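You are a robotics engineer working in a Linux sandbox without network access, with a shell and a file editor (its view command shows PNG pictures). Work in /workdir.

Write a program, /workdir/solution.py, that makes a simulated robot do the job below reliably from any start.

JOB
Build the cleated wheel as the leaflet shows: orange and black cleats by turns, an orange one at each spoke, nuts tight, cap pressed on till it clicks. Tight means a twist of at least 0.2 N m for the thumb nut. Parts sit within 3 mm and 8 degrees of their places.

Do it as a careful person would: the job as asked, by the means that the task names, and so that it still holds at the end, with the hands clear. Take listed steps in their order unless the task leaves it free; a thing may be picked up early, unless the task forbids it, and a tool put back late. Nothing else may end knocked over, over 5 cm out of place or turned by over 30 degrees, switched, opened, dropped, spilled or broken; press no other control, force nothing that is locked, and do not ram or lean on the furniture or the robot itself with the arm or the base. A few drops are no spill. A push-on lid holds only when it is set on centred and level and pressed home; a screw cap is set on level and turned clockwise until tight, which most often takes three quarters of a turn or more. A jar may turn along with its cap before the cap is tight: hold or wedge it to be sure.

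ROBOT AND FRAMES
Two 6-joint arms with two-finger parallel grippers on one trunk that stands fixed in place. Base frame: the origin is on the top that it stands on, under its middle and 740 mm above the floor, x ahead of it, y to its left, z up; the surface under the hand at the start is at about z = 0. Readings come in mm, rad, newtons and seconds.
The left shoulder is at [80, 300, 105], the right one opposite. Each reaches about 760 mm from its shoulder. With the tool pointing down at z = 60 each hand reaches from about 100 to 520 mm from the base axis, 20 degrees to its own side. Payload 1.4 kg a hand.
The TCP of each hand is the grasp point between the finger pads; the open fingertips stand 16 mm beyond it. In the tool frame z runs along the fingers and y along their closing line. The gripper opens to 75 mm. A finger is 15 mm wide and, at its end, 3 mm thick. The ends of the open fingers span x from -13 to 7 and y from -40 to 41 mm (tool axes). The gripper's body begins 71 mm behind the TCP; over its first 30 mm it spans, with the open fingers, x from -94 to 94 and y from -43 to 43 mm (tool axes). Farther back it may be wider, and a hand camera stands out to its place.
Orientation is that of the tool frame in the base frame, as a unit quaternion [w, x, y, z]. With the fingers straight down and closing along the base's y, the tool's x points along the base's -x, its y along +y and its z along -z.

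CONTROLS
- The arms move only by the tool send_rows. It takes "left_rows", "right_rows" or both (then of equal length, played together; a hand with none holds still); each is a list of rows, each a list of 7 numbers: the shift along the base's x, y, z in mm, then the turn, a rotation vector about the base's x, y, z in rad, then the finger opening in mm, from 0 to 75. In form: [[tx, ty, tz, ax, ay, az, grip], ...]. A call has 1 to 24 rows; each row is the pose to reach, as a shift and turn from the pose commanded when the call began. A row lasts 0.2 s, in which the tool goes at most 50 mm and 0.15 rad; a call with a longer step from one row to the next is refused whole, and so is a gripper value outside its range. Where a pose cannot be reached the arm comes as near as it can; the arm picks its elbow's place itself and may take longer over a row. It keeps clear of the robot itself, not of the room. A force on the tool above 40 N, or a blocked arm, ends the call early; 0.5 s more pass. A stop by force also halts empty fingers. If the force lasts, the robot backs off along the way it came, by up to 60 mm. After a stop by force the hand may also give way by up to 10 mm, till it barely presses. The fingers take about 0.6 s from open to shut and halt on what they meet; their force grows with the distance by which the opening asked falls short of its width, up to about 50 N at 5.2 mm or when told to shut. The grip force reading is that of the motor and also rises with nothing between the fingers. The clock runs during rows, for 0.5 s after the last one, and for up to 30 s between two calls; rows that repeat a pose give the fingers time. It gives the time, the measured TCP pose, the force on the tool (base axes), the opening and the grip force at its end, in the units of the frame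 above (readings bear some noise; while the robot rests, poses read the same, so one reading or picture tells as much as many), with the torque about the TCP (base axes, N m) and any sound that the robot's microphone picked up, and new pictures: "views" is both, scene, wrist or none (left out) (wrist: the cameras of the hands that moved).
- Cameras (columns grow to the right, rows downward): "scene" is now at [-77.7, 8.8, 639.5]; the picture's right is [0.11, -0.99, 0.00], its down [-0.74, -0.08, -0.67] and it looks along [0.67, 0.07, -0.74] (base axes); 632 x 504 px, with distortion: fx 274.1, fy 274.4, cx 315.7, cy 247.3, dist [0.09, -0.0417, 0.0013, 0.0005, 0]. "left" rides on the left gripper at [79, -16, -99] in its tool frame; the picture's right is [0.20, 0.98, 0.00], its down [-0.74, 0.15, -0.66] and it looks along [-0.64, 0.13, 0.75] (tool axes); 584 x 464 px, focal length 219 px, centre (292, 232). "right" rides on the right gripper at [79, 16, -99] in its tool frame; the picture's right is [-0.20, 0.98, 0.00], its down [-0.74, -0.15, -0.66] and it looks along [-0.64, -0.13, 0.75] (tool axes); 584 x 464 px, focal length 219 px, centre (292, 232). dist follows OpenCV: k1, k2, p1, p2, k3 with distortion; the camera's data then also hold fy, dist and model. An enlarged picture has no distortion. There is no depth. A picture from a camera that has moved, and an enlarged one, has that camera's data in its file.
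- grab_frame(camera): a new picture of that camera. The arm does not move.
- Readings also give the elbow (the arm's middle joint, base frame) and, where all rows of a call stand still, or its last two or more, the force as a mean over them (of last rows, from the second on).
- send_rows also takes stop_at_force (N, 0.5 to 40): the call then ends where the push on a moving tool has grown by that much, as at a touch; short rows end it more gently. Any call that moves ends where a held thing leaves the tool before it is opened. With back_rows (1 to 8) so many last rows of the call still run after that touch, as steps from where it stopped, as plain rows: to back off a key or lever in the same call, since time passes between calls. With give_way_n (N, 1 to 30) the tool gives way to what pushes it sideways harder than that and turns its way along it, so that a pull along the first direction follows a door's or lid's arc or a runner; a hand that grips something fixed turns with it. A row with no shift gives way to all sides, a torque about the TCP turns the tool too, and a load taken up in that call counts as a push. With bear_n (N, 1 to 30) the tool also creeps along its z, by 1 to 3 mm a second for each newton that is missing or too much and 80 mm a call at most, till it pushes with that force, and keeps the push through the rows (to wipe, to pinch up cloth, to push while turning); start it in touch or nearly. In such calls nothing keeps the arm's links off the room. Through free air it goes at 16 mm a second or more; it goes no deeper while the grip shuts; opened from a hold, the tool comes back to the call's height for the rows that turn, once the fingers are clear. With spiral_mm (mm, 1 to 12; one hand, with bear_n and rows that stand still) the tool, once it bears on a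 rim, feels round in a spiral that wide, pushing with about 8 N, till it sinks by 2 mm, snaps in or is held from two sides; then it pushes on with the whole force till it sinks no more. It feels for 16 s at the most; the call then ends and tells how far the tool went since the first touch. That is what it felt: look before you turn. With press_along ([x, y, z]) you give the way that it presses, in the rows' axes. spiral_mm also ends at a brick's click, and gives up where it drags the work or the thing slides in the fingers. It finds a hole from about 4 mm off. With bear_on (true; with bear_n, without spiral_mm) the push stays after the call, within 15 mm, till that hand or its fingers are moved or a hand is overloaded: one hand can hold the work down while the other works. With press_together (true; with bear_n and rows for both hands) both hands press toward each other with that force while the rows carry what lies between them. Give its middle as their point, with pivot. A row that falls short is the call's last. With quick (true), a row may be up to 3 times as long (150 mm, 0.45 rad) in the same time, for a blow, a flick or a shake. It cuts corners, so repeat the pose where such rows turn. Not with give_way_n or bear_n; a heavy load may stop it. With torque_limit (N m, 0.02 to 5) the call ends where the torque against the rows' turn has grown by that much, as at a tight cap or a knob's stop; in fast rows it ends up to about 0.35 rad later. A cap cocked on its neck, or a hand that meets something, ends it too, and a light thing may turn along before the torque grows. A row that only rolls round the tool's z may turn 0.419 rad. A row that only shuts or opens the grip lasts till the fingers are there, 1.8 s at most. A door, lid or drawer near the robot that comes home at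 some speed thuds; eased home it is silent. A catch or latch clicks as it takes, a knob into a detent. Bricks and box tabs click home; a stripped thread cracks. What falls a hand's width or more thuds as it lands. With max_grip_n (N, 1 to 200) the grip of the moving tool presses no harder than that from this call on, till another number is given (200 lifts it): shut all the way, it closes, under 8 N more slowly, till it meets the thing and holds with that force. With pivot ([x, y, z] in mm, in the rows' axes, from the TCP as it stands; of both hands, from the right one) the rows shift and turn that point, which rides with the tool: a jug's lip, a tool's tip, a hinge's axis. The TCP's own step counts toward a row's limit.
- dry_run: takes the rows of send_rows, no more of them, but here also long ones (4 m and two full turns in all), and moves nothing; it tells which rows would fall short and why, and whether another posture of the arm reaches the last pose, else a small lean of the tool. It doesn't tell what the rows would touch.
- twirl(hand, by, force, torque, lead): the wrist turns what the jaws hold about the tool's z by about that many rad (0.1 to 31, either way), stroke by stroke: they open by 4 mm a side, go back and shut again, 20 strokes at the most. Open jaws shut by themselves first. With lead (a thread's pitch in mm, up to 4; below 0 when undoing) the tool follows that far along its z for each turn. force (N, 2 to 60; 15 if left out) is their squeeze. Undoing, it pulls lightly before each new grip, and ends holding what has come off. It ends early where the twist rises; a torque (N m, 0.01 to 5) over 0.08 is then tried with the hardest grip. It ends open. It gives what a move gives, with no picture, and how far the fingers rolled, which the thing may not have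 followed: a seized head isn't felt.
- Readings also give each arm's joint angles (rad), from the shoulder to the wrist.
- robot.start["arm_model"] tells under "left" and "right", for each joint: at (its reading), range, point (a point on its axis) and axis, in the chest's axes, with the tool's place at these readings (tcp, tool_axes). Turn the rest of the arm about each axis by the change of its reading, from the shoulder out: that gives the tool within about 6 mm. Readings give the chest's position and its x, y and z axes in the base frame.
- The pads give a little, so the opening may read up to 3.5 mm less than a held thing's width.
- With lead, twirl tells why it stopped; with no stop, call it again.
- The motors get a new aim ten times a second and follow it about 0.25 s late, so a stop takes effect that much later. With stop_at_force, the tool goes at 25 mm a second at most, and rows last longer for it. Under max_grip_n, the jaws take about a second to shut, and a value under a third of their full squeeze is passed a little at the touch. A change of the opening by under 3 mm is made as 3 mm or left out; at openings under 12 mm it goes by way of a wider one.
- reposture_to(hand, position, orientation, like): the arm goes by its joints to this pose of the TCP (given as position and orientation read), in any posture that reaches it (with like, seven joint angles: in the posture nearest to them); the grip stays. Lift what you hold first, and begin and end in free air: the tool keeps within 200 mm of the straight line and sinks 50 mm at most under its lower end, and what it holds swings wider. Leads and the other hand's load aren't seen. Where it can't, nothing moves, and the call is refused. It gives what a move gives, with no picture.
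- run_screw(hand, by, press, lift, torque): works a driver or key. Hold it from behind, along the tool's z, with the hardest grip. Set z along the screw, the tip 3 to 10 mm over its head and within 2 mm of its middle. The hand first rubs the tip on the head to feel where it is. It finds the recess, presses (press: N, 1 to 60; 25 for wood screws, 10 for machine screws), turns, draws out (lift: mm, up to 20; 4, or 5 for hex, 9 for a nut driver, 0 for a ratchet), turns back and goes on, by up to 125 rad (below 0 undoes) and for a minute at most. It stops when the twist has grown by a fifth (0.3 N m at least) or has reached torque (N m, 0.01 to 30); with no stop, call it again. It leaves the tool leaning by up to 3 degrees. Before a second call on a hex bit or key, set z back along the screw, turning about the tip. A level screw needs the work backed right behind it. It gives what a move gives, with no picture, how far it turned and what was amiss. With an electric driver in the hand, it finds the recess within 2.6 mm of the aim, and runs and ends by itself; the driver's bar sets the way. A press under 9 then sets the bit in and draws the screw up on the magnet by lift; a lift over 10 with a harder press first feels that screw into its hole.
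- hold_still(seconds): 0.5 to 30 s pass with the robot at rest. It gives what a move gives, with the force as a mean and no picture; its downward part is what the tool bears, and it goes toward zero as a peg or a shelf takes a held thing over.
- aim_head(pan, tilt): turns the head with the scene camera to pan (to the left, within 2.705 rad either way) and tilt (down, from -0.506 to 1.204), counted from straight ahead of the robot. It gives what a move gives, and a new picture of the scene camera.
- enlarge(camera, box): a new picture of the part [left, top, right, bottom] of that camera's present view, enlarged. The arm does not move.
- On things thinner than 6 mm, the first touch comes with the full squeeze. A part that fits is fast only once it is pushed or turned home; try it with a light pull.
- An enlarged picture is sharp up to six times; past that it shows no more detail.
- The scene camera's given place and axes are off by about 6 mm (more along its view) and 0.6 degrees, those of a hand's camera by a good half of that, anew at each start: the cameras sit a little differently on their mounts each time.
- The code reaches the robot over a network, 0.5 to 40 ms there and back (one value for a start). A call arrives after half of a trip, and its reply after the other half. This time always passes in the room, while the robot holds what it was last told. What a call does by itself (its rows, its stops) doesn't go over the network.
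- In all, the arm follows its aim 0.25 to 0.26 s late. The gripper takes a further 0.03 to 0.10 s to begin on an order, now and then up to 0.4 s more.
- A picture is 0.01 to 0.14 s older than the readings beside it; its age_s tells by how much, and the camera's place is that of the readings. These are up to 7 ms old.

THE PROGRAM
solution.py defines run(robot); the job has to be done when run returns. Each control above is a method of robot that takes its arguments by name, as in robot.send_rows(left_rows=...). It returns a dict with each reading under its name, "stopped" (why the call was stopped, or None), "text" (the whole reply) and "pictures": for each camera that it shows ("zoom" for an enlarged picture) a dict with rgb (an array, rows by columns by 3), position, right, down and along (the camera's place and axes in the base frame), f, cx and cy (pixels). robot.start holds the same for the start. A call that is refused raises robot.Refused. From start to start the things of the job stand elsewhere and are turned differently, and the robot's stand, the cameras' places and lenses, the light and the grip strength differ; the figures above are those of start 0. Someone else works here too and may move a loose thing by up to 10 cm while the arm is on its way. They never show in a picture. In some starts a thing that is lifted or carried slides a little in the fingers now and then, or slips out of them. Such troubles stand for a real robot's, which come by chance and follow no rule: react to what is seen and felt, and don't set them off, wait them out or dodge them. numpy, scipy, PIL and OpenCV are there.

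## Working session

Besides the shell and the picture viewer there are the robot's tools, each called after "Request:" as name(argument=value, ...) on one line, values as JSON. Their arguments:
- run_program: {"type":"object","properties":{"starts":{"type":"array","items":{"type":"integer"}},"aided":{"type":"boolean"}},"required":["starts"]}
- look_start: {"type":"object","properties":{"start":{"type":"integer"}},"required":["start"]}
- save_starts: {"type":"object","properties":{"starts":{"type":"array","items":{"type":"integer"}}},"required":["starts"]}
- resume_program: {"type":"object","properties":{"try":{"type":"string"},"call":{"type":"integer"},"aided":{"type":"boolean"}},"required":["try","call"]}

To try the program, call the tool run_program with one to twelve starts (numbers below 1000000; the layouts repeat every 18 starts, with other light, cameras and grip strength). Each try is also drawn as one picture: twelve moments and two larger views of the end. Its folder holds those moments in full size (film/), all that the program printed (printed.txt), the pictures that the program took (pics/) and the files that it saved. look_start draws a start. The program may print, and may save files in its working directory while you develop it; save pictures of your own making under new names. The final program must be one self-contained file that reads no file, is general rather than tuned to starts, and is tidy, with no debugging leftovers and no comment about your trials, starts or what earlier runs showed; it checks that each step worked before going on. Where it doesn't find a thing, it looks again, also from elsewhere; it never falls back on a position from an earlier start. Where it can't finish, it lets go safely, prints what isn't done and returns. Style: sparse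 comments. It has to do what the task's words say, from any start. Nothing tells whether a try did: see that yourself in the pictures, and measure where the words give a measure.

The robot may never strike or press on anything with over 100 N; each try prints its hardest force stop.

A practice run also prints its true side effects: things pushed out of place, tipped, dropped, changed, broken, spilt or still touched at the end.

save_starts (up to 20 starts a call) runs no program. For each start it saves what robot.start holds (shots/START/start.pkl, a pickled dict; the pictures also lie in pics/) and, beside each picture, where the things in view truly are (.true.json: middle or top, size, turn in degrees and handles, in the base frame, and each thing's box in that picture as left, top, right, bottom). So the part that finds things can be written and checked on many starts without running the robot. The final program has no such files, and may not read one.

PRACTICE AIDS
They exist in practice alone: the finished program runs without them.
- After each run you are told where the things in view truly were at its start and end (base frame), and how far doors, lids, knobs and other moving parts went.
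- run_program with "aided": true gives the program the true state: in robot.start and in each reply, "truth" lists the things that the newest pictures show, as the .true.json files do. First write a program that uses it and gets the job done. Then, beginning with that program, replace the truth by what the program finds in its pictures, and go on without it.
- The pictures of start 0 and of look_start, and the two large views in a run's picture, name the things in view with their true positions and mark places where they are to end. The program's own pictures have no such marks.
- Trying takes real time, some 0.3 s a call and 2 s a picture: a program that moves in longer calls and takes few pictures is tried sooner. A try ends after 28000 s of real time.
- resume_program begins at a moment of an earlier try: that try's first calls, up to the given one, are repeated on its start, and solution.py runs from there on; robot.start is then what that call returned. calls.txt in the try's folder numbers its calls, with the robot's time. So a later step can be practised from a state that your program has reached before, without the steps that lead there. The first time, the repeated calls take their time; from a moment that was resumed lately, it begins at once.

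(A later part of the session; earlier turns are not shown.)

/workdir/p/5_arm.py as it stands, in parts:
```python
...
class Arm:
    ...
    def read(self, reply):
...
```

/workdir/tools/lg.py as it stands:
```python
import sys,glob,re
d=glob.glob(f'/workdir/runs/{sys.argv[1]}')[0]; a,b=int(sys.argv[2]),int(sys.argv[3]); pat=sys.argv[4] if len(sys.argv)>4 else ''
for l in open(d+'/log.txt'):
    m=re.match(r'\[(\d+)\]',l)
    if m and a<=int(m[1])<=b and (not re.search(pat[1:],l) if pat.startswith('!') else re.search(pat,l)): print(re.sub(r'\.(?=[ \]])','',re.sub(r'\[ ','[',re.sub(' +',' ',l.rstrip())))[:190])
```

View /workdir/runs/067_start135/film.png

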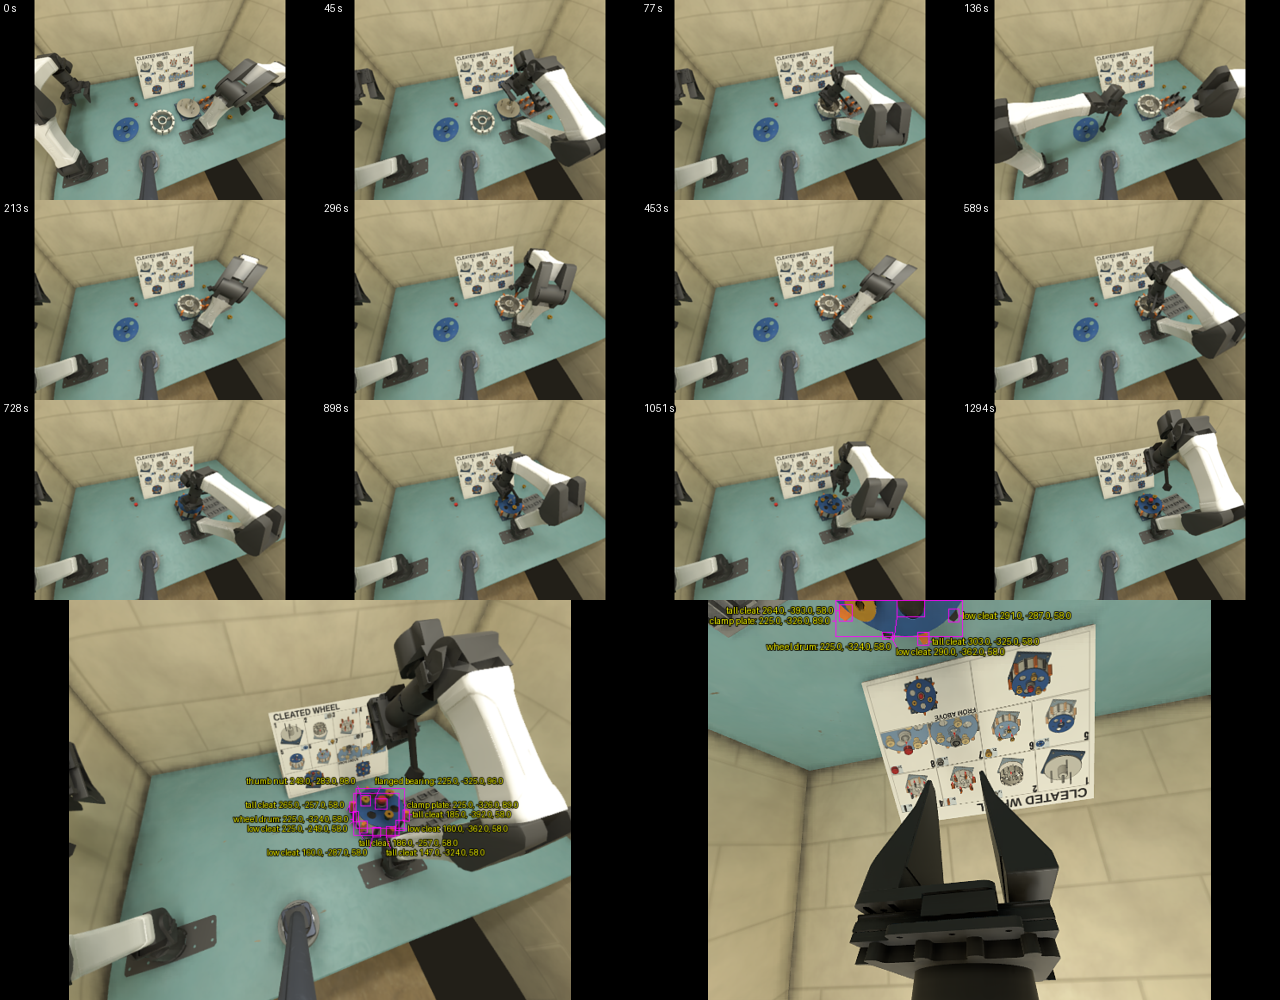

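```bash
cd /workdir; cat p/8_job.py
```

```text
# ---------------------------------------------------------------- the job

NUDGED = np.array([8, 8, 0, 0, 0, 0.1])
SLIPPED = np.array([2.5, 2.5, 3, 0.07, 0.07, 0.1])
RAISED = np.array([0, 0, 10, 0, 0, 0])
GRIPPED = [0.7, 0.7, 0.4, 0.012, 0.012, 0.03]
SEATED = [0.4, 0.4, 0.3, 0.003, 0.003, 0.01]
FINGER_ROOM = 14
REGRIP_COST = 2.0
SHOVE = 60
FLEX = 0.45  # mm by which the readings overstate the travel, per newton
TIGHT = 0.24  # N m, with the wrist's own friction


class Seat:
    """Where a part belongs on its holder.

    over, entry and release are heights above that place: to come in at, to first meet the holder at, to let go at.
    """

    def __init__(self, holder, T, over, entry, release=0.0, push_fit=False):
        self.holder, self.local = holder, T
        self.over, self.entry, self.release, self.push_fit = over, entry, release, push_fit

    def at(self, x=None):
        return self.holder.at(x) @ self.local


class Planner(Workspace):
    """Chooses arms and grips, and places on the table to change them at."""

    def effort(self, arm, part, tools, widths, heights, least_room=0.05, graze=0):
        """The cost of tool poses at a part, each also raised by the heights; infinite where they won't do."""
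        tilt = np.arccos(np.clip(-tools[..., 2, 2], -1, 1))
        cost, solids = np.full(tilt.shape, np.inf), self.solids(part)
        downward = np.argwhere(tilt < 1.1)
        q, room = arm.solve(up(heights)[:, None] @ tools[tuple(downward.T)])
        room = room.min(0)
        reachable = np.flatnonzero(room > least_room)
        for first in range(0, len(reachable), 500):
            n = reachable[first:first + 500]
            i = tuple(downward[n].T)
            fingers, hand = self.clearance(arm, q[0, n], widths[i[-1]] + FINGER_ROOM, solids)
            strain = 0.06 / room[n] + 1 / np.maximum(fingers, 0.5) + 6 / np.maximum(hand, 3) + tilt[i] * (0.5 + 2 * tilt[i])
            own = np.min([self.clearance(arm, postures[n], 75, arm.guarded()) for postures in q], (0, 1))
            across = np.maximum(norm(tools[i][:, :3, 3] - arm.base, axis=1) - 400, 0) * (tools[i][:, 0, 3] < arm.base[0] + 20)
            strain += np.maximum(10 - own, 0) ** 2 / 60 + across / 30 + arm.dread(q[0, n])
            cost[i] = np.where((fingers > -graze) & (hand > 4), strain + (fingers < 0) * (5 - 2 * fingers), np.inf)
        return cost

    def strain(self, arm, part, holds, poses, heights, **limits):
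        """The cost per pose of the part, symmetry and hold."""
        tools = np.reshape(poses, (-1, 1, 1, 4, 4)) @ part.shape.symmetry[:, None] @ holds.poses
        return self.effort(arm, part, tools, holds.widths, heights, **limits)

    def picking(self, part, poses, graze=0):
        """The cost per arm, pose, symmetry and grip. The open fingers may brush things by graze."""
        return np.array([self.strain(arm, part, part.shape.grips, poses, [0, 15], graze=graze) for arm in self.arms])

    def seating(self, arm, part, holds, seat, **limits):
        low_camera = 20 * np.maximum(-(part.shape.symmetry[:, None] @ holds.poses)[..., 2, 0] - 0.72, 0)
        return self.strain(arm, part, holds, seat.at(), [seat.release, seat.over], **limits)[0] + low_camera

    def finishing(self, part, seat):
        """The cost per arm and grip of going straight to the seat."""
        grips = part.shape.grips
        return np.array([self.seating(arm, part, grips, seat).min(0) + grips.costs for arm in self.arms])

    def rests(self, part):
        """Poses for the part on free places of the table, handy for either arm or for both."""
        points = GRID[::6, ::6].reshape(-1, 3)
        edge = (self.table_half - abs(apply(inv(self.table), points)[:, :2])).min(1)
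        gap = np.minimum(distances(points + Z, self.solids(part, -1000), 130), edge)
        far = np.array([abs(norm((points - arm.base)[:, :2], axis=1) - 300) for arm in self.arms])
        chosen = []
        for cost in [far.max(0)] * 3 + [far[0], far[1]] * 3:
            cost = np.where(gap > part.shape.reach + 15, cost - 2 * gap, np.inf)
            if np.isfinite(cost).any():
                chosen.append(shift(points[cost.argmin()]) @ turn(Z, angles(12))[:, None] @ np.array(part.shape.rests))
                gap[norm(points - points[cost.argmin()], axis=1) < 70] = 0
        return np.reshape(chosen, (-1, 4, 4))

    def outlook(self, part, seat, rests):
        """The cost of finishing by way of the rests: per arm and grip when held, and per rest."""
        at_rest = self.picking(part, rests).min(2)
        held = direct = self.finishing(part, seat)
        for _ in range(4):
            resting = (at_rest + held[:, None]).min((0, 2)) + REGRIP_COST
            held = np.minimum(direct, (at_rest + resting[:, None]).min(1, initial=np.inf) + part.shape.grips.costs)
        return held, resting

    def ways_in(self, arm, part, T, opening):
        """Clear ways to a tool pose as a far and a near offset: from above, or from the side to get under the wheel."""
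        outward = unit((T[:3, 3] - self.nearest_arm(T[:3, 3]).base) * (1, 1, 0))
        side = unit(np.cross(Z, T[:3, 1]))
        above = [(50 * Z + k * outward, 20 * Z) for k in (0, 20, 40)]
        for way in above + [(50 * Z + k * side, 10 * Z + k * side) for k in both_ways(25, 45)]:
            q = np.array([arm.reach(shift(offset) @ T) for offset in dense([*way, 0 * Z], 3)])
            gaps = np.minimum(*self.clearance(arm, q, opening, self.solids(part)))
            if gaps.min() > min(gaps[-1], 3) - 1.5:
                yield way

    def admitted(self, part, holds, cost):
        """The cheapest arm, hold, width and way in that the robot's own guard admits."""
        for a, s, k in sorted(np.argwhere(np.isfinite(cost)), key=lambda i: cost[tuple(i)])[:300]:
            arm, hold = self.arms[a], part.shape.symmetry[s] @ holds.poses[k]
            T = part.at() @ hold
            for way in self.ways_in(arm, part, T, holds.widths[k] + FINGER_ROOM):
                self.make_room(arm, [arm.reach(T)])
                if not arm.may_take(T):
                    break
                if all(arm.may_take(shift(offset) @ T) for offset in way):
                    self.note('PLAN', part.shape.name, cost[a, s, k].round(2), arm.name, k, np.degrees(np.arccos(-0.999999 * hold[2, 2])).round(), np.round(way).ravel())
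                    return arm, hold, holds.widths[k], way
        raise Trouble(f'no way to get at the {part.shape.name}')

    def choose_grip(self, part, seat):
        picking = self.picking(part, part.at(), 5)[:, 0]
        direct = picking + self.finishing(part, seat)[:, None]
        with contextlib.suppress(Trouble):
            return self.admitted(part, part.shape.grips, np.where(direct < picking.min() + REGRIP_COST + 1, direct, np.inf))
        return self.admitted(part, part.shape.grips, picking + self.outlook(part, seat, self.rests(part))[0][:, None])

    def choose_shove(self, part):
        """A shift that frees a part, and a hold that puts the shut fingers or one of the open ones behind it."""
        middle, body, options = part.middle(), apply(part.at(), part.shape.body), []
        for yaw in angles(24):
            way, holds = turn(Z, yaw)[:3, 1], Holds()
            path = shift(np.outer(np.linspace(0, SHOVE, 7), way))
            gaps = distances(apply(path, body), self.solids(part, -1000)).min(1)
            if gaps.min() < -4:
                continue
            behind = ((body - middle) @ way).min() - 7
            for (opening, ahead), pad in itertools.product(((0, -6), (75, 37.5)), (5, 11, 15)):
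                holds.add(middle + way * (behind + ahead), opening - FINGER_ROOM, [yaw], range(-60, 61, 10), pad, rolls=(0, 180))
            tools, holds.poses = path[:, None] @ holds.poses, inv(part.at()) @ holds.poses
            cost = np.array([self.effort(arm, part, tools, holds.widths, [0, 15], graze=3) for arm in self.arms])
            cost += np.maximum(min(gaps[0], 5) - gaps, 0).sum() + min(self.picking(part, path[-2] @ part.at()).min(), 20)
            options.append((cost.max(1, keepdims=True) - gaps[-1] / 15, holds, SHOVE * way))
        for cost, holds, by in sorted(options, key=lambda option: option[0].min()):
            with contextlib.suppress(Trouble):
                return by, *self.admitted(part, holds, np.where(cost < cost.min() + 4, cost, np.inf))
        raise Trouble(f'no way to get at the {part.shape.name}')

    def choose_place(self, arm, part, seat, regrip):
        """Where the held part goes next: a pose on the table, or None for its seat."""
        hold = Holds([inv(arm.holding())])
        hold.widths += arm.reading('opening') - 4
        cost, place = self.seating(arm, part, hold, seat, least_room=0.02), None
        if regrip or np.isinf(cost.min()):
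            rests = self.rests(part)
            cost = self.strain(arm, part, hold, rests, [3, 15])[..., 0] + self.outlook(part, seat, rests)[1][:, None]
            if not np.isfinite(cost).any():
                raise Trouble(f'no place to set the {part.shape.name} down')
            cost, place = cost[cheapest(cost)[0]], rests[cheapest(cost)[0]]
        part.attach(arm, np.zeros(6), inv(part.shape.symmetry[cost.argmin()]))
        return place

    def choose_pair(self, parts, seats):
        """Matches like parts to their seats and gives the next pair.

        Fallen parts and hard seats come early, parts that are hard to get at late.
        """
        picking = np.array([self.picking(part, part.at()).min((1, 2)) for part in parts])
        finishing = np.array([self.finishing(parts[0], seat) for seat in seats])
        cost = np.minimum((picking[:, None] + finishing).min((2, 3)), 10)
        haste = [part.lost * (200 if norm(part.middle() - self.stand.middle()) < 120 else 20) for part in parts]
        haste -= 2 * np.minimum(picking.min((1, 2)), 50)
        i, k = max(zip(*linear_sum_assignment(cost)), key=lambda pair: cost[pair] % 10 + haste[pair[0]])
        return parts[i], seats[k]


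class Job(Planner):
    def approach(self, arm, T, opening):
        arm.opening = opening
        self.go(arm, arm.reach(T))

    def close_in(self, arm, part, hold, near):
        """Brings the fingers to a part, looking at it on the way."""
        for offset in (near, 0 * Z):
            if not self.look(arm.eye, part, part.in_own_axes(NUDGED)) and not (part.lost and len(arm.mishaps) > 2):
                part.lose()
                raise Trouble(f'the {part.shape.name} is not where it was')
            T = shift(offset) @ part.at() @ hold
            arm.glide(T)
            if (arm.at() - T)[2, 3] > 8:
                part.lose()
                raise Trouble(f'something is in the way to the {part.shape.name}')

    def pick(self, part, arm, grip, width, way):
        rooms = FINGER_ROOM - np.array([0, 3, 6])
        gaps = self.clearance(arm, np.tile(arm.reach(part.at() @ grip), (3, 1)), width + rooms, self.solids(part, -100))[0]
        self.approach(arm, shift(way[0]) @ part.at() @ grip, width + rooms[np.minimum(gaps, 2).argmax()])
        if part.parent is self.rack:
            self.look(arm.eye, self.rack, NUDGED)
        self.close_in(arm, part, grip, way[1])
        self.look(arm.eye, part)
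        arm.creep(part.at() @ grip, 10 * Z, 1.5)
        arm.grip(0)
        self.note('PICK', width, gaps, arm.reading('opening'))
        if abs(arm.reading('opening') - width + 1.2) > 3.5:
            part.lose()
            raise Trouble(f'missed the {part.shape.name}')
        part.attach(arm, GRIPPED)
        part.local = shift(-Y * (part.local @ grip)[1, 3]) @ part.local
        arm.held = part
        self.draw_out(arm, part)
        arm.glide(shift(1.2 * way[0] - way[1] * (1, 1, 0)) @ arm.at())
        self.look(arm.eye, part, SLIPPED)

    def draw_out(self, arm, part):
        """Brings the fingers, and a fallen part in them, out from under the wheel."""
        P = arm.balls(arm.joints(), arm.reading('opening'))[0]
        P = np.vstack([P, apply(part.at(), part.shape.corners)] if arm.held else [P]) - self.stand.at()[:3, 3]
        under = WHEEL_RADIUS + 4 - norm(P[P[:, 2] < DISC_TOP, :2], axis=1).min(initial=np.inf)
        if under > 0 and P[:, 2].min() < 20 and part.lost:
            arm.glide(shift(under * unit((arm.at() - self.stand.at())[:3, 3] * (1, 1, 0)) + 2 * Z) @ arm.at(), 30)

    def shove(self, part, by, arm, hold, width, way):
        self.note('SHOVE', by, width, (part.at() @ hold)[:3].round(2).tolist())
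        self.approach(arm, shift(way[0]) @ part.at() @ hold, width + FINGER_ROOM)
        self.close_in(arm, part, hold, way[1])
        part.put(shift(by) @ part.at(), np.zeros(6))
        part.lose()
        arm.glide(part.at() @ hold, 30, push=0)

    def let_go(self, arm, T, sigma, holder=None):
        arm.grip(arm.reading('opening') + 11)
        arm.held.put(T, sigma, holder)
        arm.held = None
        arm.glide(up(50) @ arm.at())
        self.belief.fade(arm.slack, 0, SLACK)

    def set_down(self, arm, part, T):
        self.note('SETDOWN', T[:3].round(2).tolist())
        self.go(arm, arm.reach(up(50) @ T @ inv(arm.holding())))
        self.look(arm.eye, part, SLIPPED)
        arm.carry(up(10) @ T)
        self.look(arm.eye, part, SLIPPED)
        arm.carry(up(-3) @ T, 20, push=0)
        self.let_go(arm, T, np.zeros(6))
        part.lay(T, RESTING)

    def look_at_wheel(self, eye):
        view = self.frame(eye, self.stand, 0)
        for part in (self.stand, self.drum, self.plate):
            if part.seat or part is self.stand:
                self.measure(view, eye, part)

    def miss(self, arm, part, seat, both_eyes=True):
        """Looks how far the held part is from its seat."""
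        part.blur([0.15, 0.15, 0.15, 0.003, 0.003, 0.005])
        self.look_at_wheel(arm.eye)
        if not self.look(arm.eye, part, SLIPPED):
            self.look(arm.eye, part, 2.5 * SLIPPED)
        if both_eyes and self.in_sight(self.head.first, self.head, apply(part.at(), part.shape.body), part).mean() > 0.3:
            self.look(self.head, part)
        miss = untwist(part.seen_from(seat)())
        self.note('miss', miss * (1, 1, 1, 1000, 1000, 1000))
        return miss

    def align(self, arm, part, seat, goal, tolerance):
        for n in range(4):
            miss = self.miss(arm, part, seat, n == 0) - np.r_[goal, 0, 0, 0]
            if abs(miss[2]) < 3.5 and norm(miss[:2]) < (1.5 + 0.2 * n) * tolerance:
                return
            if norm(miss[:3]) > 4 or norm(miss[3:]) > 0.02 or norm(miss[:2]) > 1.5:
                arm.carry(seat.at() @ shift(goal), 40)
            arm.creep(seat.at() @ shift(goal) @ inv(arm.holding()), arm.holding()[:3, 3], tolerance)

    def sink(self, arm, seat, contact, most):
        """Pushes a part down its seat, harder whenever nothing gives, then twisting it to and fro.

        contact is the part's pose in the tool.
        """
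        def height():
            return (inv(seat.at()) @ arm.at() @ contact)[2, 3]

        force, twists = 0, [0] + [0.2, -0.2, 0.3, -0.3, 0.3, -0.3, 0] * seat.push_fit
        while twists and not arm.snapped and height() > -3 - FLEX * (force + 5):
            before = height()
            goal = seat.at() @ up(before - 6) @ turn(Z, twists[0]) @ inv(contact)
            if not twists[0] or arm.solve(goal)[1] > 0.02 and arm.may_take(goal):
                arm.glide(goal, 20, push=force)
            self.note('SINK', force, height().round(1), arm.reading('contact_force'), len(twists))
            if before - height() < 3:
                if max(arm.reading('contact_force')[2], force - 3) < most:
                    force += 3
                elif not twists.pop(0):
                    force -= 6
        arm.relax()

    def skirt(self, arm, goal):
        """Leads the tool round the open drum on its way to a pose at the far side."""
        here, there = (np.array([arm.at(), goal])[:, :2, 3] - self.drum.at()[:2, 3]) @ (1, 1j)
        swing = np.angle(here / there)
        via = shift((*polar(125, np.angle(there) + swing / 2) - (there.real, there.imag), 0)) @ goal
        q, room = arm.solve(via[None])
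        if abs(swing) > 1.5 and room > 0.05 and min(self.clearance(arm, q, 40, self.solids() + arm.guarded())) > MARGIN:
            with contextlib.suppress(NoWay):
                self.go(arm, q[0])

    def insert(self, arm, part, seat):
        over = seat.at() @ up(seat.over + 10) @ inv(arm.holding())
        if part in self.cleats:
            self.skirt(arm, over)
        self.go(arm, arm.reach(over))
        self.align(arm, part, seat, seat.over * Z, 3)
        caught = max(seat.entry - 12, (seat.entry + seat.release) / 2)
        for attempt in range(8):
            offset = level([polar(0.6 * np.sqrt(max(attempt - 1, 0)), 2.4 * attempt)], 0)[0]
            arm.carry(seat.at() @ shift(offset + (seat.entry + 5) * Z), 40)
            self.belief.fade(arm.slack, attempt == 0, SLACK)
            self.align(arm, part, seat, offset + (seat.entry + 4.5) * Z, 0.5)
            arm.carry(seat.at() @ shift(offset + (seat.entry - 12) * Z), 20, push=0)
            self.note('PECK', untwist(part.seen_from(seat)()) * (1, 1, 1, 1000, 1000, 1000))
            if seat.push_fit:
                self.sink(arm, seat, arm.holding(), 18)
            elif seat.release + 2 < part.seen_from(seat)()[2, 3] < seat.entry - 6.5:
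                arm.carry(seat.at() @ up(seat.release - 4), 30, push=0)
            self.belief.blur(arm.slack, [1.5, 1.5, 2.5, 0.012, 0.012, 0.012])
            miss = self.miss(arm, part, seat)
            if arm.snapped or miss[2] < caught or seat.push_fit and norm(miss[:2]) < 1 and miss[2] < seat.entry - 1:
                break
            if abs(miss[2] - seat.entry) < 3 + 2 * attempt:
                # It stands on the rim, which tells its height and so its depth in the picture.
                on_rim = up(seat.entry - 0.2 - miss[2]) @ twist(miss)
                self.belief.update(part.seen_from(seat), on_rim, covariance([1e3, 1e3, 0.3, 10, 10, 10]))
                self.note('RIM', untwist(part.seen_from(seat)()) * (1, 1, 1, 1000, 1000, 1000))
        else:
            raise Misfit(f'the {part.shape.name} does not go in')
        part.seat = seat
        self.let_go(arm, seat.local @ up(seat.release * (part.shape is NUT)), SEATED, seat.holder)

    def height(self, part):
        """Looks how high a part stands on its seat."""
        arm = min(self.arms, key=lambda arm: norm(arm.at()[:3, 3] - part.middle()))
        for roll in (None, 0):
            if roll is None or self.face(arm, part.middle(), 200, roll):
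                self.look_at_wheel(arm.eye)
                part.blur(RAISED / 5)
                if sum(self.look(eye, part, RAISED) for eye in (arm.eye, self.head)) > 0.45:
                    self.note('SEATED', untwist(part.seen_from(part.seat)()) * (1, 1, 1, 1000, 1000, 1000))
                    return part.seen_from(part.seat)()[2, 3]
        part.lose()
        raise Trouble(f'the {part.shape.name} is not in its place')

    def stroke(self, arm, nut):
        """The postures on the nut along the longest clockwise stroke."""
        T = nut.at() @ turn(Z, -angles(72))
        q, room = arm.solve(T @ NUT.grips.poses[0] @ inv(twist(self.belief.x[arm.slack])))
        fingers, hand = self.clearance(arm, q, 38, self.solids(nut))
        good = (room > 0.025) & (fingers > 1) & (hand > 10)
        lengths = [np.roll(good, -first).argmin() for first in range(72)]
        return np.roll(q, -np.argmax(lengths), 0)[:max(lengths)]

    def tighten(self, nut):
        """Runs a nut down with a light grip, then turns it with the full grip till the twist shows that it is tight."""
        arm = max(self.arms, key=lambda arm: len(self.stroke(arm, nut)) - norm(nut.middle() - arm.base) / 100)
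        q = self.stroke(arm, nut)
        if len(q) < 10:
            raise Trouble('no room to turn a thumb nut')
        grip = inv(nut.at()) @ arm.chain(q[len(q) // 2])[-1]
        self.approach(arm, up(30) @ nut.at() @ grip, 38)
        self.look_at_wheel(arm.eye)
        arm.glide(nut.at() @ grip)
        down = False
        for _ in range(6 + 500 // len(q)):
            q = self.stroke(arm, nut)
            arm.follow(q[abs(q[:, 5] - arm.joints()[5]).argmin()::-1], rate=1.6)
            arm.grip(0, 200 if down else 30)
            twists = []
            for posture in q[1:9 * down]:
                arm.follow([posture], push=0)
                twists.append(arm.reading('moment')[2])
            self.note('TWISTS', np.array(twists), arm.reading('grip_force'))
            if down and np.mean(twists[-5:]) > TIGHT:
                arm.grip(38)
                arm.glide(up(50) @ arm.at())
                return
            arm.follow(q[8 * down:], push=0, rate=1.6)
            down = arm.reading('moment')[2] > 0.11
            self.note('STROKE', len(q), arm.reading('moment'), nut.seen_from(nut.seat)()[2, 3].round(1))
            nut.local = nut.local @ up(-np.clip(nut.seen_from(nut.seat)()[2, 3], 0, (len(q) - 1) / 72))
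            arm.grip(36)
        raise Trouble('a thumb nut does not get tight')

    def press(self, part):
        """Presses a part down its seat with the fingertips."""
        pushes = part.shape.pushes
        cost = np.array([self.strain(arm, part, pushes, part.at(), [5, 10])[0] + pushes.costs for arm in self.arms])
        arm, push, width, _ = self.admitted(part, pushes, cost)
        self.approach(arm, up(25) @ part.at() @ push, width)
        self.look_at_wheel(arm.eye)
        arm.glide(up(6) @ part.at() @ push, 40)
        arm.creep(up(6) @ part.at() @ push, TIP * Z, 0.7)
        self.sink(arm, part.seat, inv(push), 27 if part.seat.push_fit else 7)
        arm.glide(up(40) @ arm.at())
        arm.grip(50)

    def settle(self, part):
        """Checks a part that was let go on its seat, and brings it home."""
        if part.shape is NUT:
            self.height(part)
            self.tighten(part)
        for presses in range(4):
            if presses:
                self.press(part)
            fast = {CAP: any(arm.snapped for arm in self.arms), BEARING: presses}.get(part.shape, True)
            if self.height(part) < (3 if presses else 2) and fast:
                return
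        raise Trouble(f'the {part.shape.name} does not go home')

    def back_off(self, part, seat):
        """Gets the hands clear after a trouble. A part that has left the fingers over its seat may have dropped in."""
        for arm in self.arms:
            arm.mishaps.append(arm.joints())
            if arm.held:
                arm.grip(0)
            if arm.held and arm.reading('opening') < 3:
                arm.held = None
                self.check_seat(part, seat, seat.over + 15) or part.lose()
            if distances(arm.at()[:3, 3], self.solids()) < 65:
                if not arm.held:
                    arm.grip(arm.reading('opening') + 10)
                self.draw_out(arm, part)
                arm.glide(up(50) @ arm.at())
                self.belief.fade(arm.slack, 0, SLACK)

    @staticmethod
    def check_seat(part, seat, height):
        """Takes a part that is in line with its seat, below a height, to be on it."""
        T = part.seen_from(seat)() @ part.shape.symmetry
        miss = untwist(T)
        if ((norm(miss[:, :2], axis=1) < 4) & (abs(miss[:, 2]) < height) & (norm(miss[:, 3:], axis=1) < 0.2)).any():
            part.put(seat.local, SEATED, seat.holder)
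            part.seat = seat
        return part.seat

    def fetch(self, part, seat):
        """Picks a part up. One that cannot be gripped, or that was missed again and again, is shoved elsewhere first."""
        part.tries, plan = part.tries + 1, None
        if part.tries % 5:
            with contextlib.suppress(Trouble):
                plan = self.choose_grip(part, seat)
        if not plan:
            self.shove(part, *self.choose_shove(part))
            raise Trouble(f'the {part.shape.name} cannot be gripped where it lies')
        self.pick(part, *plan)
        part.tries = 0

    def bring(self, part, seat, regrip):
        for _ in range(5):
            if part.seat:
                return self.settle(part)
            if part.parent not in self.arms:
                self.fetch(part, seat)
                regrip = False
            place = self.choose_place(part.parent, part, seat, regrip)
            if place is None:
                self.insert(part.parent, part, seat)
            else:
                self.set_down(part.parent, part, place)
        raise Trouble(f'no grip brings the {part.shape.name} to its place')

    def install(self, parts, seats):
        """Puts one of the like parts on one of the seats, and gives these two."""
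        for arm in self.arms:
            arm.mishaps.clear()
        (part, seat), reason = self.choose_pair(parts, seats), None
        for attempt in range(14):
            try:
                if attempt:
                    self.back_off(part, seat)
                if not part.found:
                    self.search([part])
                    self.check_seat(part, seat, seat.entry - 5)
                    for knocked in self.parts:
                        if not knocked.found and not knocked.done:
                            self.locate(knocked, knocked.middle(), 90)
                if attempt and not part.seat and part.parent not in self.arms:
                    part, seat = self.choose_pair(parts, seats)
                self.bring(part, seat, attempt > 1 or isinstance(reason, Misfit))
                return part, seat
            except self.troubles as trouble:
                self.note('TROUBLE', trouble)
                reason = trouble
        self.put_aside(part, seat)
        raise reason

    def put_aside(self, part, seat):
        for _ in range(3):
            with contextlib.suppress(*self.troubles):
                self.back_off(part, seat)
                if part.parent in self.arms:
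                    self.set_down(part.parent, part, self.choose_place(part.parent, part, seat, True))
                return

    def steps(self):
        slots = [Seat(self.drum, turn(Z, angle) @ shift(66 * X), 54, 46, 24) for angle in angles(12)]
        return [([self.drum], [Seat(self.stand, up(34), 92, 66.5)]),
                (self.cleats[:6], slots[1::2]),
                (self.cleats[6:], slots[::2]),
                ([self.plate], [Seat(self.stand, up(80), 46, 20.5)]),
                (self.nuts, [Seat(self.stand, shift((*stud, 84)), 30, 16.5, 6) for stud in STUDS]),
                ([self.bearing], [Seat(self.stand, up(84), 46, 36, push_fit=True)]),
                ([self.cap], [Seat(self.stand, up(110), 20, 9.5, push_fit=True)])]

    def build(self):
        self.survey()
        self.note('CK', self)
        for parts, seats in self.steps():
            while seats:
                part, seat = self.install([part for part in parts if not part.done], seats)
                seats.remove(seat)
                part.done = True
                self.note('CK', self)

    def note(self, *words):
        pass


def run(robot):
    job = Job(robot)
    try:
        job.build()
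        print('The wheel is built.')
    except job.troubles as trouble:
        print(f'Gave up: {trouble}. Not done:', ', '.join(part.shape.name for parts, _ in job.steps() for part in parts if not part.done))
    for _ in range(3):
        with contextlib.suppress(*job.troubles):
            return job.park_both()
```

```bash
cd /workdir; python3 tools/lg.py 067_start119 1060 1135 'SINK|TROUB|grip|CHECK|SEAT|ALIGN|INS' | cut -c1-170
```

```text
[1063] SEATED [0.19 -0.21 0.17 0.16 0.38 0 ]
[1075] SINK 0 2.6 [0.8 0 0.9] 8
[1076] SINK 0 0.7 [0.6 0.2 6.1] 8
[1077] SINK 3 0.3 [0 -2.5 10.2] 8
[1078] SINK 6 0.1 [1.6 -0.8 13.7] 8
[1079] SINK 9 -0.2 [1.4 -2.3 17.2] 8
[1080] SINK 12 -0.6 [0.4 -1.7 19.3] 8
[1081] SINK 15 -0.8 [0.3 -0.6 20.9] 8
[1082] SINK 18 -2.1 [0.3 -3.4 23.2] 8
[1083] SINK 21 -4.7 [-0.2 -0.6 25.3] 8
[1084] SINK 24 -5.3 [0.1 0 30.3] 8
[1086] SINK 18 -1.8 [-0.7 -0.5 24.3] 7
[1088] SINK 21 -4.3 [-0.5 0.6 25.1] 7
[1090] SINK 24 -5.2 [1.9 -0.8 29.4] 7
[1092] SINK 24 -5.1 [0.4 -3.6 28.8] 6
[1094] SINK 24 -5.4 [-0.4 0.5 29 ] 5
[1097] TROUBLE the right arm stopped: stopped in row 2 (right hand): the force on the tool passed its limit at 40 N (the readings are from after the stop); the commanded 
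[1098] grip right (np.float64(34.0),) 34.0 0.1
[1102] SEATED [0.14 -0.26 0.16 0.1 0.61 -0 ]
[1112] SINK 0 2.7 [0.2 1 1 ] 8
[1113] SINK 0 0.9 [0 1.4 7.9] 8
[1114] SINK 3 0.8 [0.2 0.7 8.4] 8
[1115] SINK 6 0.4 [-1.4 0.9 12 ] 8
[1116] SINK 9 0.1 [-0.7 1.9 16.7] 8
[1117] SINK 12 -0.1 [0.1 1.7 19.8] 8
[1118] SINK 15 -0.4 [-2.1 1.4 21.6] 8
[1119] SINK 18 -2.0 [-0.2 1.7 23.6] 8
[1120] SINK 21 -4.4 [0.8 2 25.5] 8
[1121] SINK 24 -5.0 [0.3 0.7 31.3] 8
[1123] SINK 18 -2.7 [-2 2.2 23.4] 7
[1125] SINK 21 -4.8 [-2.4 3.6 26.7] 7
[1127] SINK 24 -5.1 [-2.4 3.9 30.7] 7
[1129] SINK 24 -5.2 [-1.3 -0.2 28.1] 6
[1131] SINK 24 -5.0 [-2.1 1.9 29.1] 5
[1133] SINK 24 -5.2 [-0.1 -1.3 28.2] 4
[1135] SINK 24 -5.2 [-1.1 1.6 29.3] 3
```

```bash
cd /workdir; for d in runs/059* runs/061* runs/067*; do n=$(grep -n "heard: snap" $d/log.txt | head -1 | cut -d: -f1); [ -z "$n" ] && continue; echo -n "$(basename $d): "; sed -n "$n,\$p" $d/log.txt | grep SINK | head -1 | tr '\n' ' '; python3 - $d <<'E'
import sys,re
L=open(sys.argv[1]+'/log.txt').read().split('\n')
ck=[i for i,l in enumerate(L) if 'CHECKPOINT' in l]
for nm,a,b in (('bearing',ck[-3],ck[-2]),('cap',ck[-2],ck[-1])):
    print(nm,[float(re.findall(r'-?\d+\.\d*',l.split('SEATED')[1])[2]) for l in L[a:b] if 'SEATED' in l],end=' ')
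print()
E
done
```

```text
059_start100: [1390] SINK 15 -3.7 [-1.2  0.1 19.7] 8 bearing [0.4, 0.27] cap [0.44] 
059_start101: [1132] SINK 9 -1.4 [-1.4  0.6 13.1] 8 bearing [9.97, 10.07, 0.16] cap [-0.36] 
059_start102: [1161] SINK 18 -3.9 [ 1.1  1.8 21.6] 8 bearing [1.73, 0.21] cap [0.03] 
059_start103: [1277] SINK 9 -0.4 [-0.9  1.6 15. ] 8 bearing [0.17, -0.02] cap [0.02] 
059_start104: [1089] SINK 12 -2.0 [-1.9  1.9 13.7] 8 bearing [2.75, 0.13] cap [0.19] 
059_start105: [1768] SINK 9 -2.6 [-1.2  1.5 10.7] 8 bearing [1.12, 0.4] cap [0.22] 
059_start106: [1272] SINK 12 -3.0 [-1.6  0.2 17.5] 8 bearing [1.9, 0.29] cap [-11.29] 
059_start107: [1296] SINK 18 -4.0 [-0.9 -1.  21. ] 8 bearing [1.6, 0.28] cap [0.43] 
061_start108: [1136] SINK 15 -3.6 [-1.  2. 17.] 8 bearing [0.51, 0.2, -0.05] cap [-0.1] 
061_start109: [1093] SINK 9 -1.2 [-0.7 -0.7 12.6] 8 bearing [2.44, 0.19] cap [0.02] 
061_start110: [1276] SINK 12 -2.8 [-1.3  0.2 16.2] 8 bearing [3.97, -0.12] cap [-0.07] 
061_start111: [1454] SINK 15 -2.3 [-2.4  0.  15.8] 8 bearing [0.01, 0.0] cap [0.06] 
061_start113: [1143] SINK 15 -1.6 [-0.8  0.4 19.8] 8 bearing [2.13, 0.19] cap [-0.02] 
061_start114: [1077] SINK 12 -3.0 [ 0.3  0.3 16.5] 8 bearing [0.56, 0.4] cap [0.61] 
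061_start115: [1158] SINK 18 -3.0 [ 0.1 -0.1 21.5] 6 bearing [2.44, 0.41, -0.83] cap [-0.79] 
061_start116: [1255] SINK 12 -2.6 [-0.7  1.2 12.7] 8 bearing [4.43, 0.0] cap [0.33] 
067_start119: [1176] SINK 12 -1.4 [ 1.1  0.8 16.3] 8 bearing [0.17, 0.16, 0.09] cap [-0.21] 
067_start121: [1264] SINK 9 -0.9 [-0.9  0.5 15.3] 8 bearing [0.17, -0.02] cap [-0.06] 
067_start130: [1170] SINK 12 -2.0 [-2.   1.8 16.6] 8 bearing [2.45, 0.23] cap [-0.19] 
067_start135: [1294] SINK 12 -1.9 [-1.  -0.9 20.4] 6 bearing [0.18, 0.06] cap [0.07] 
```

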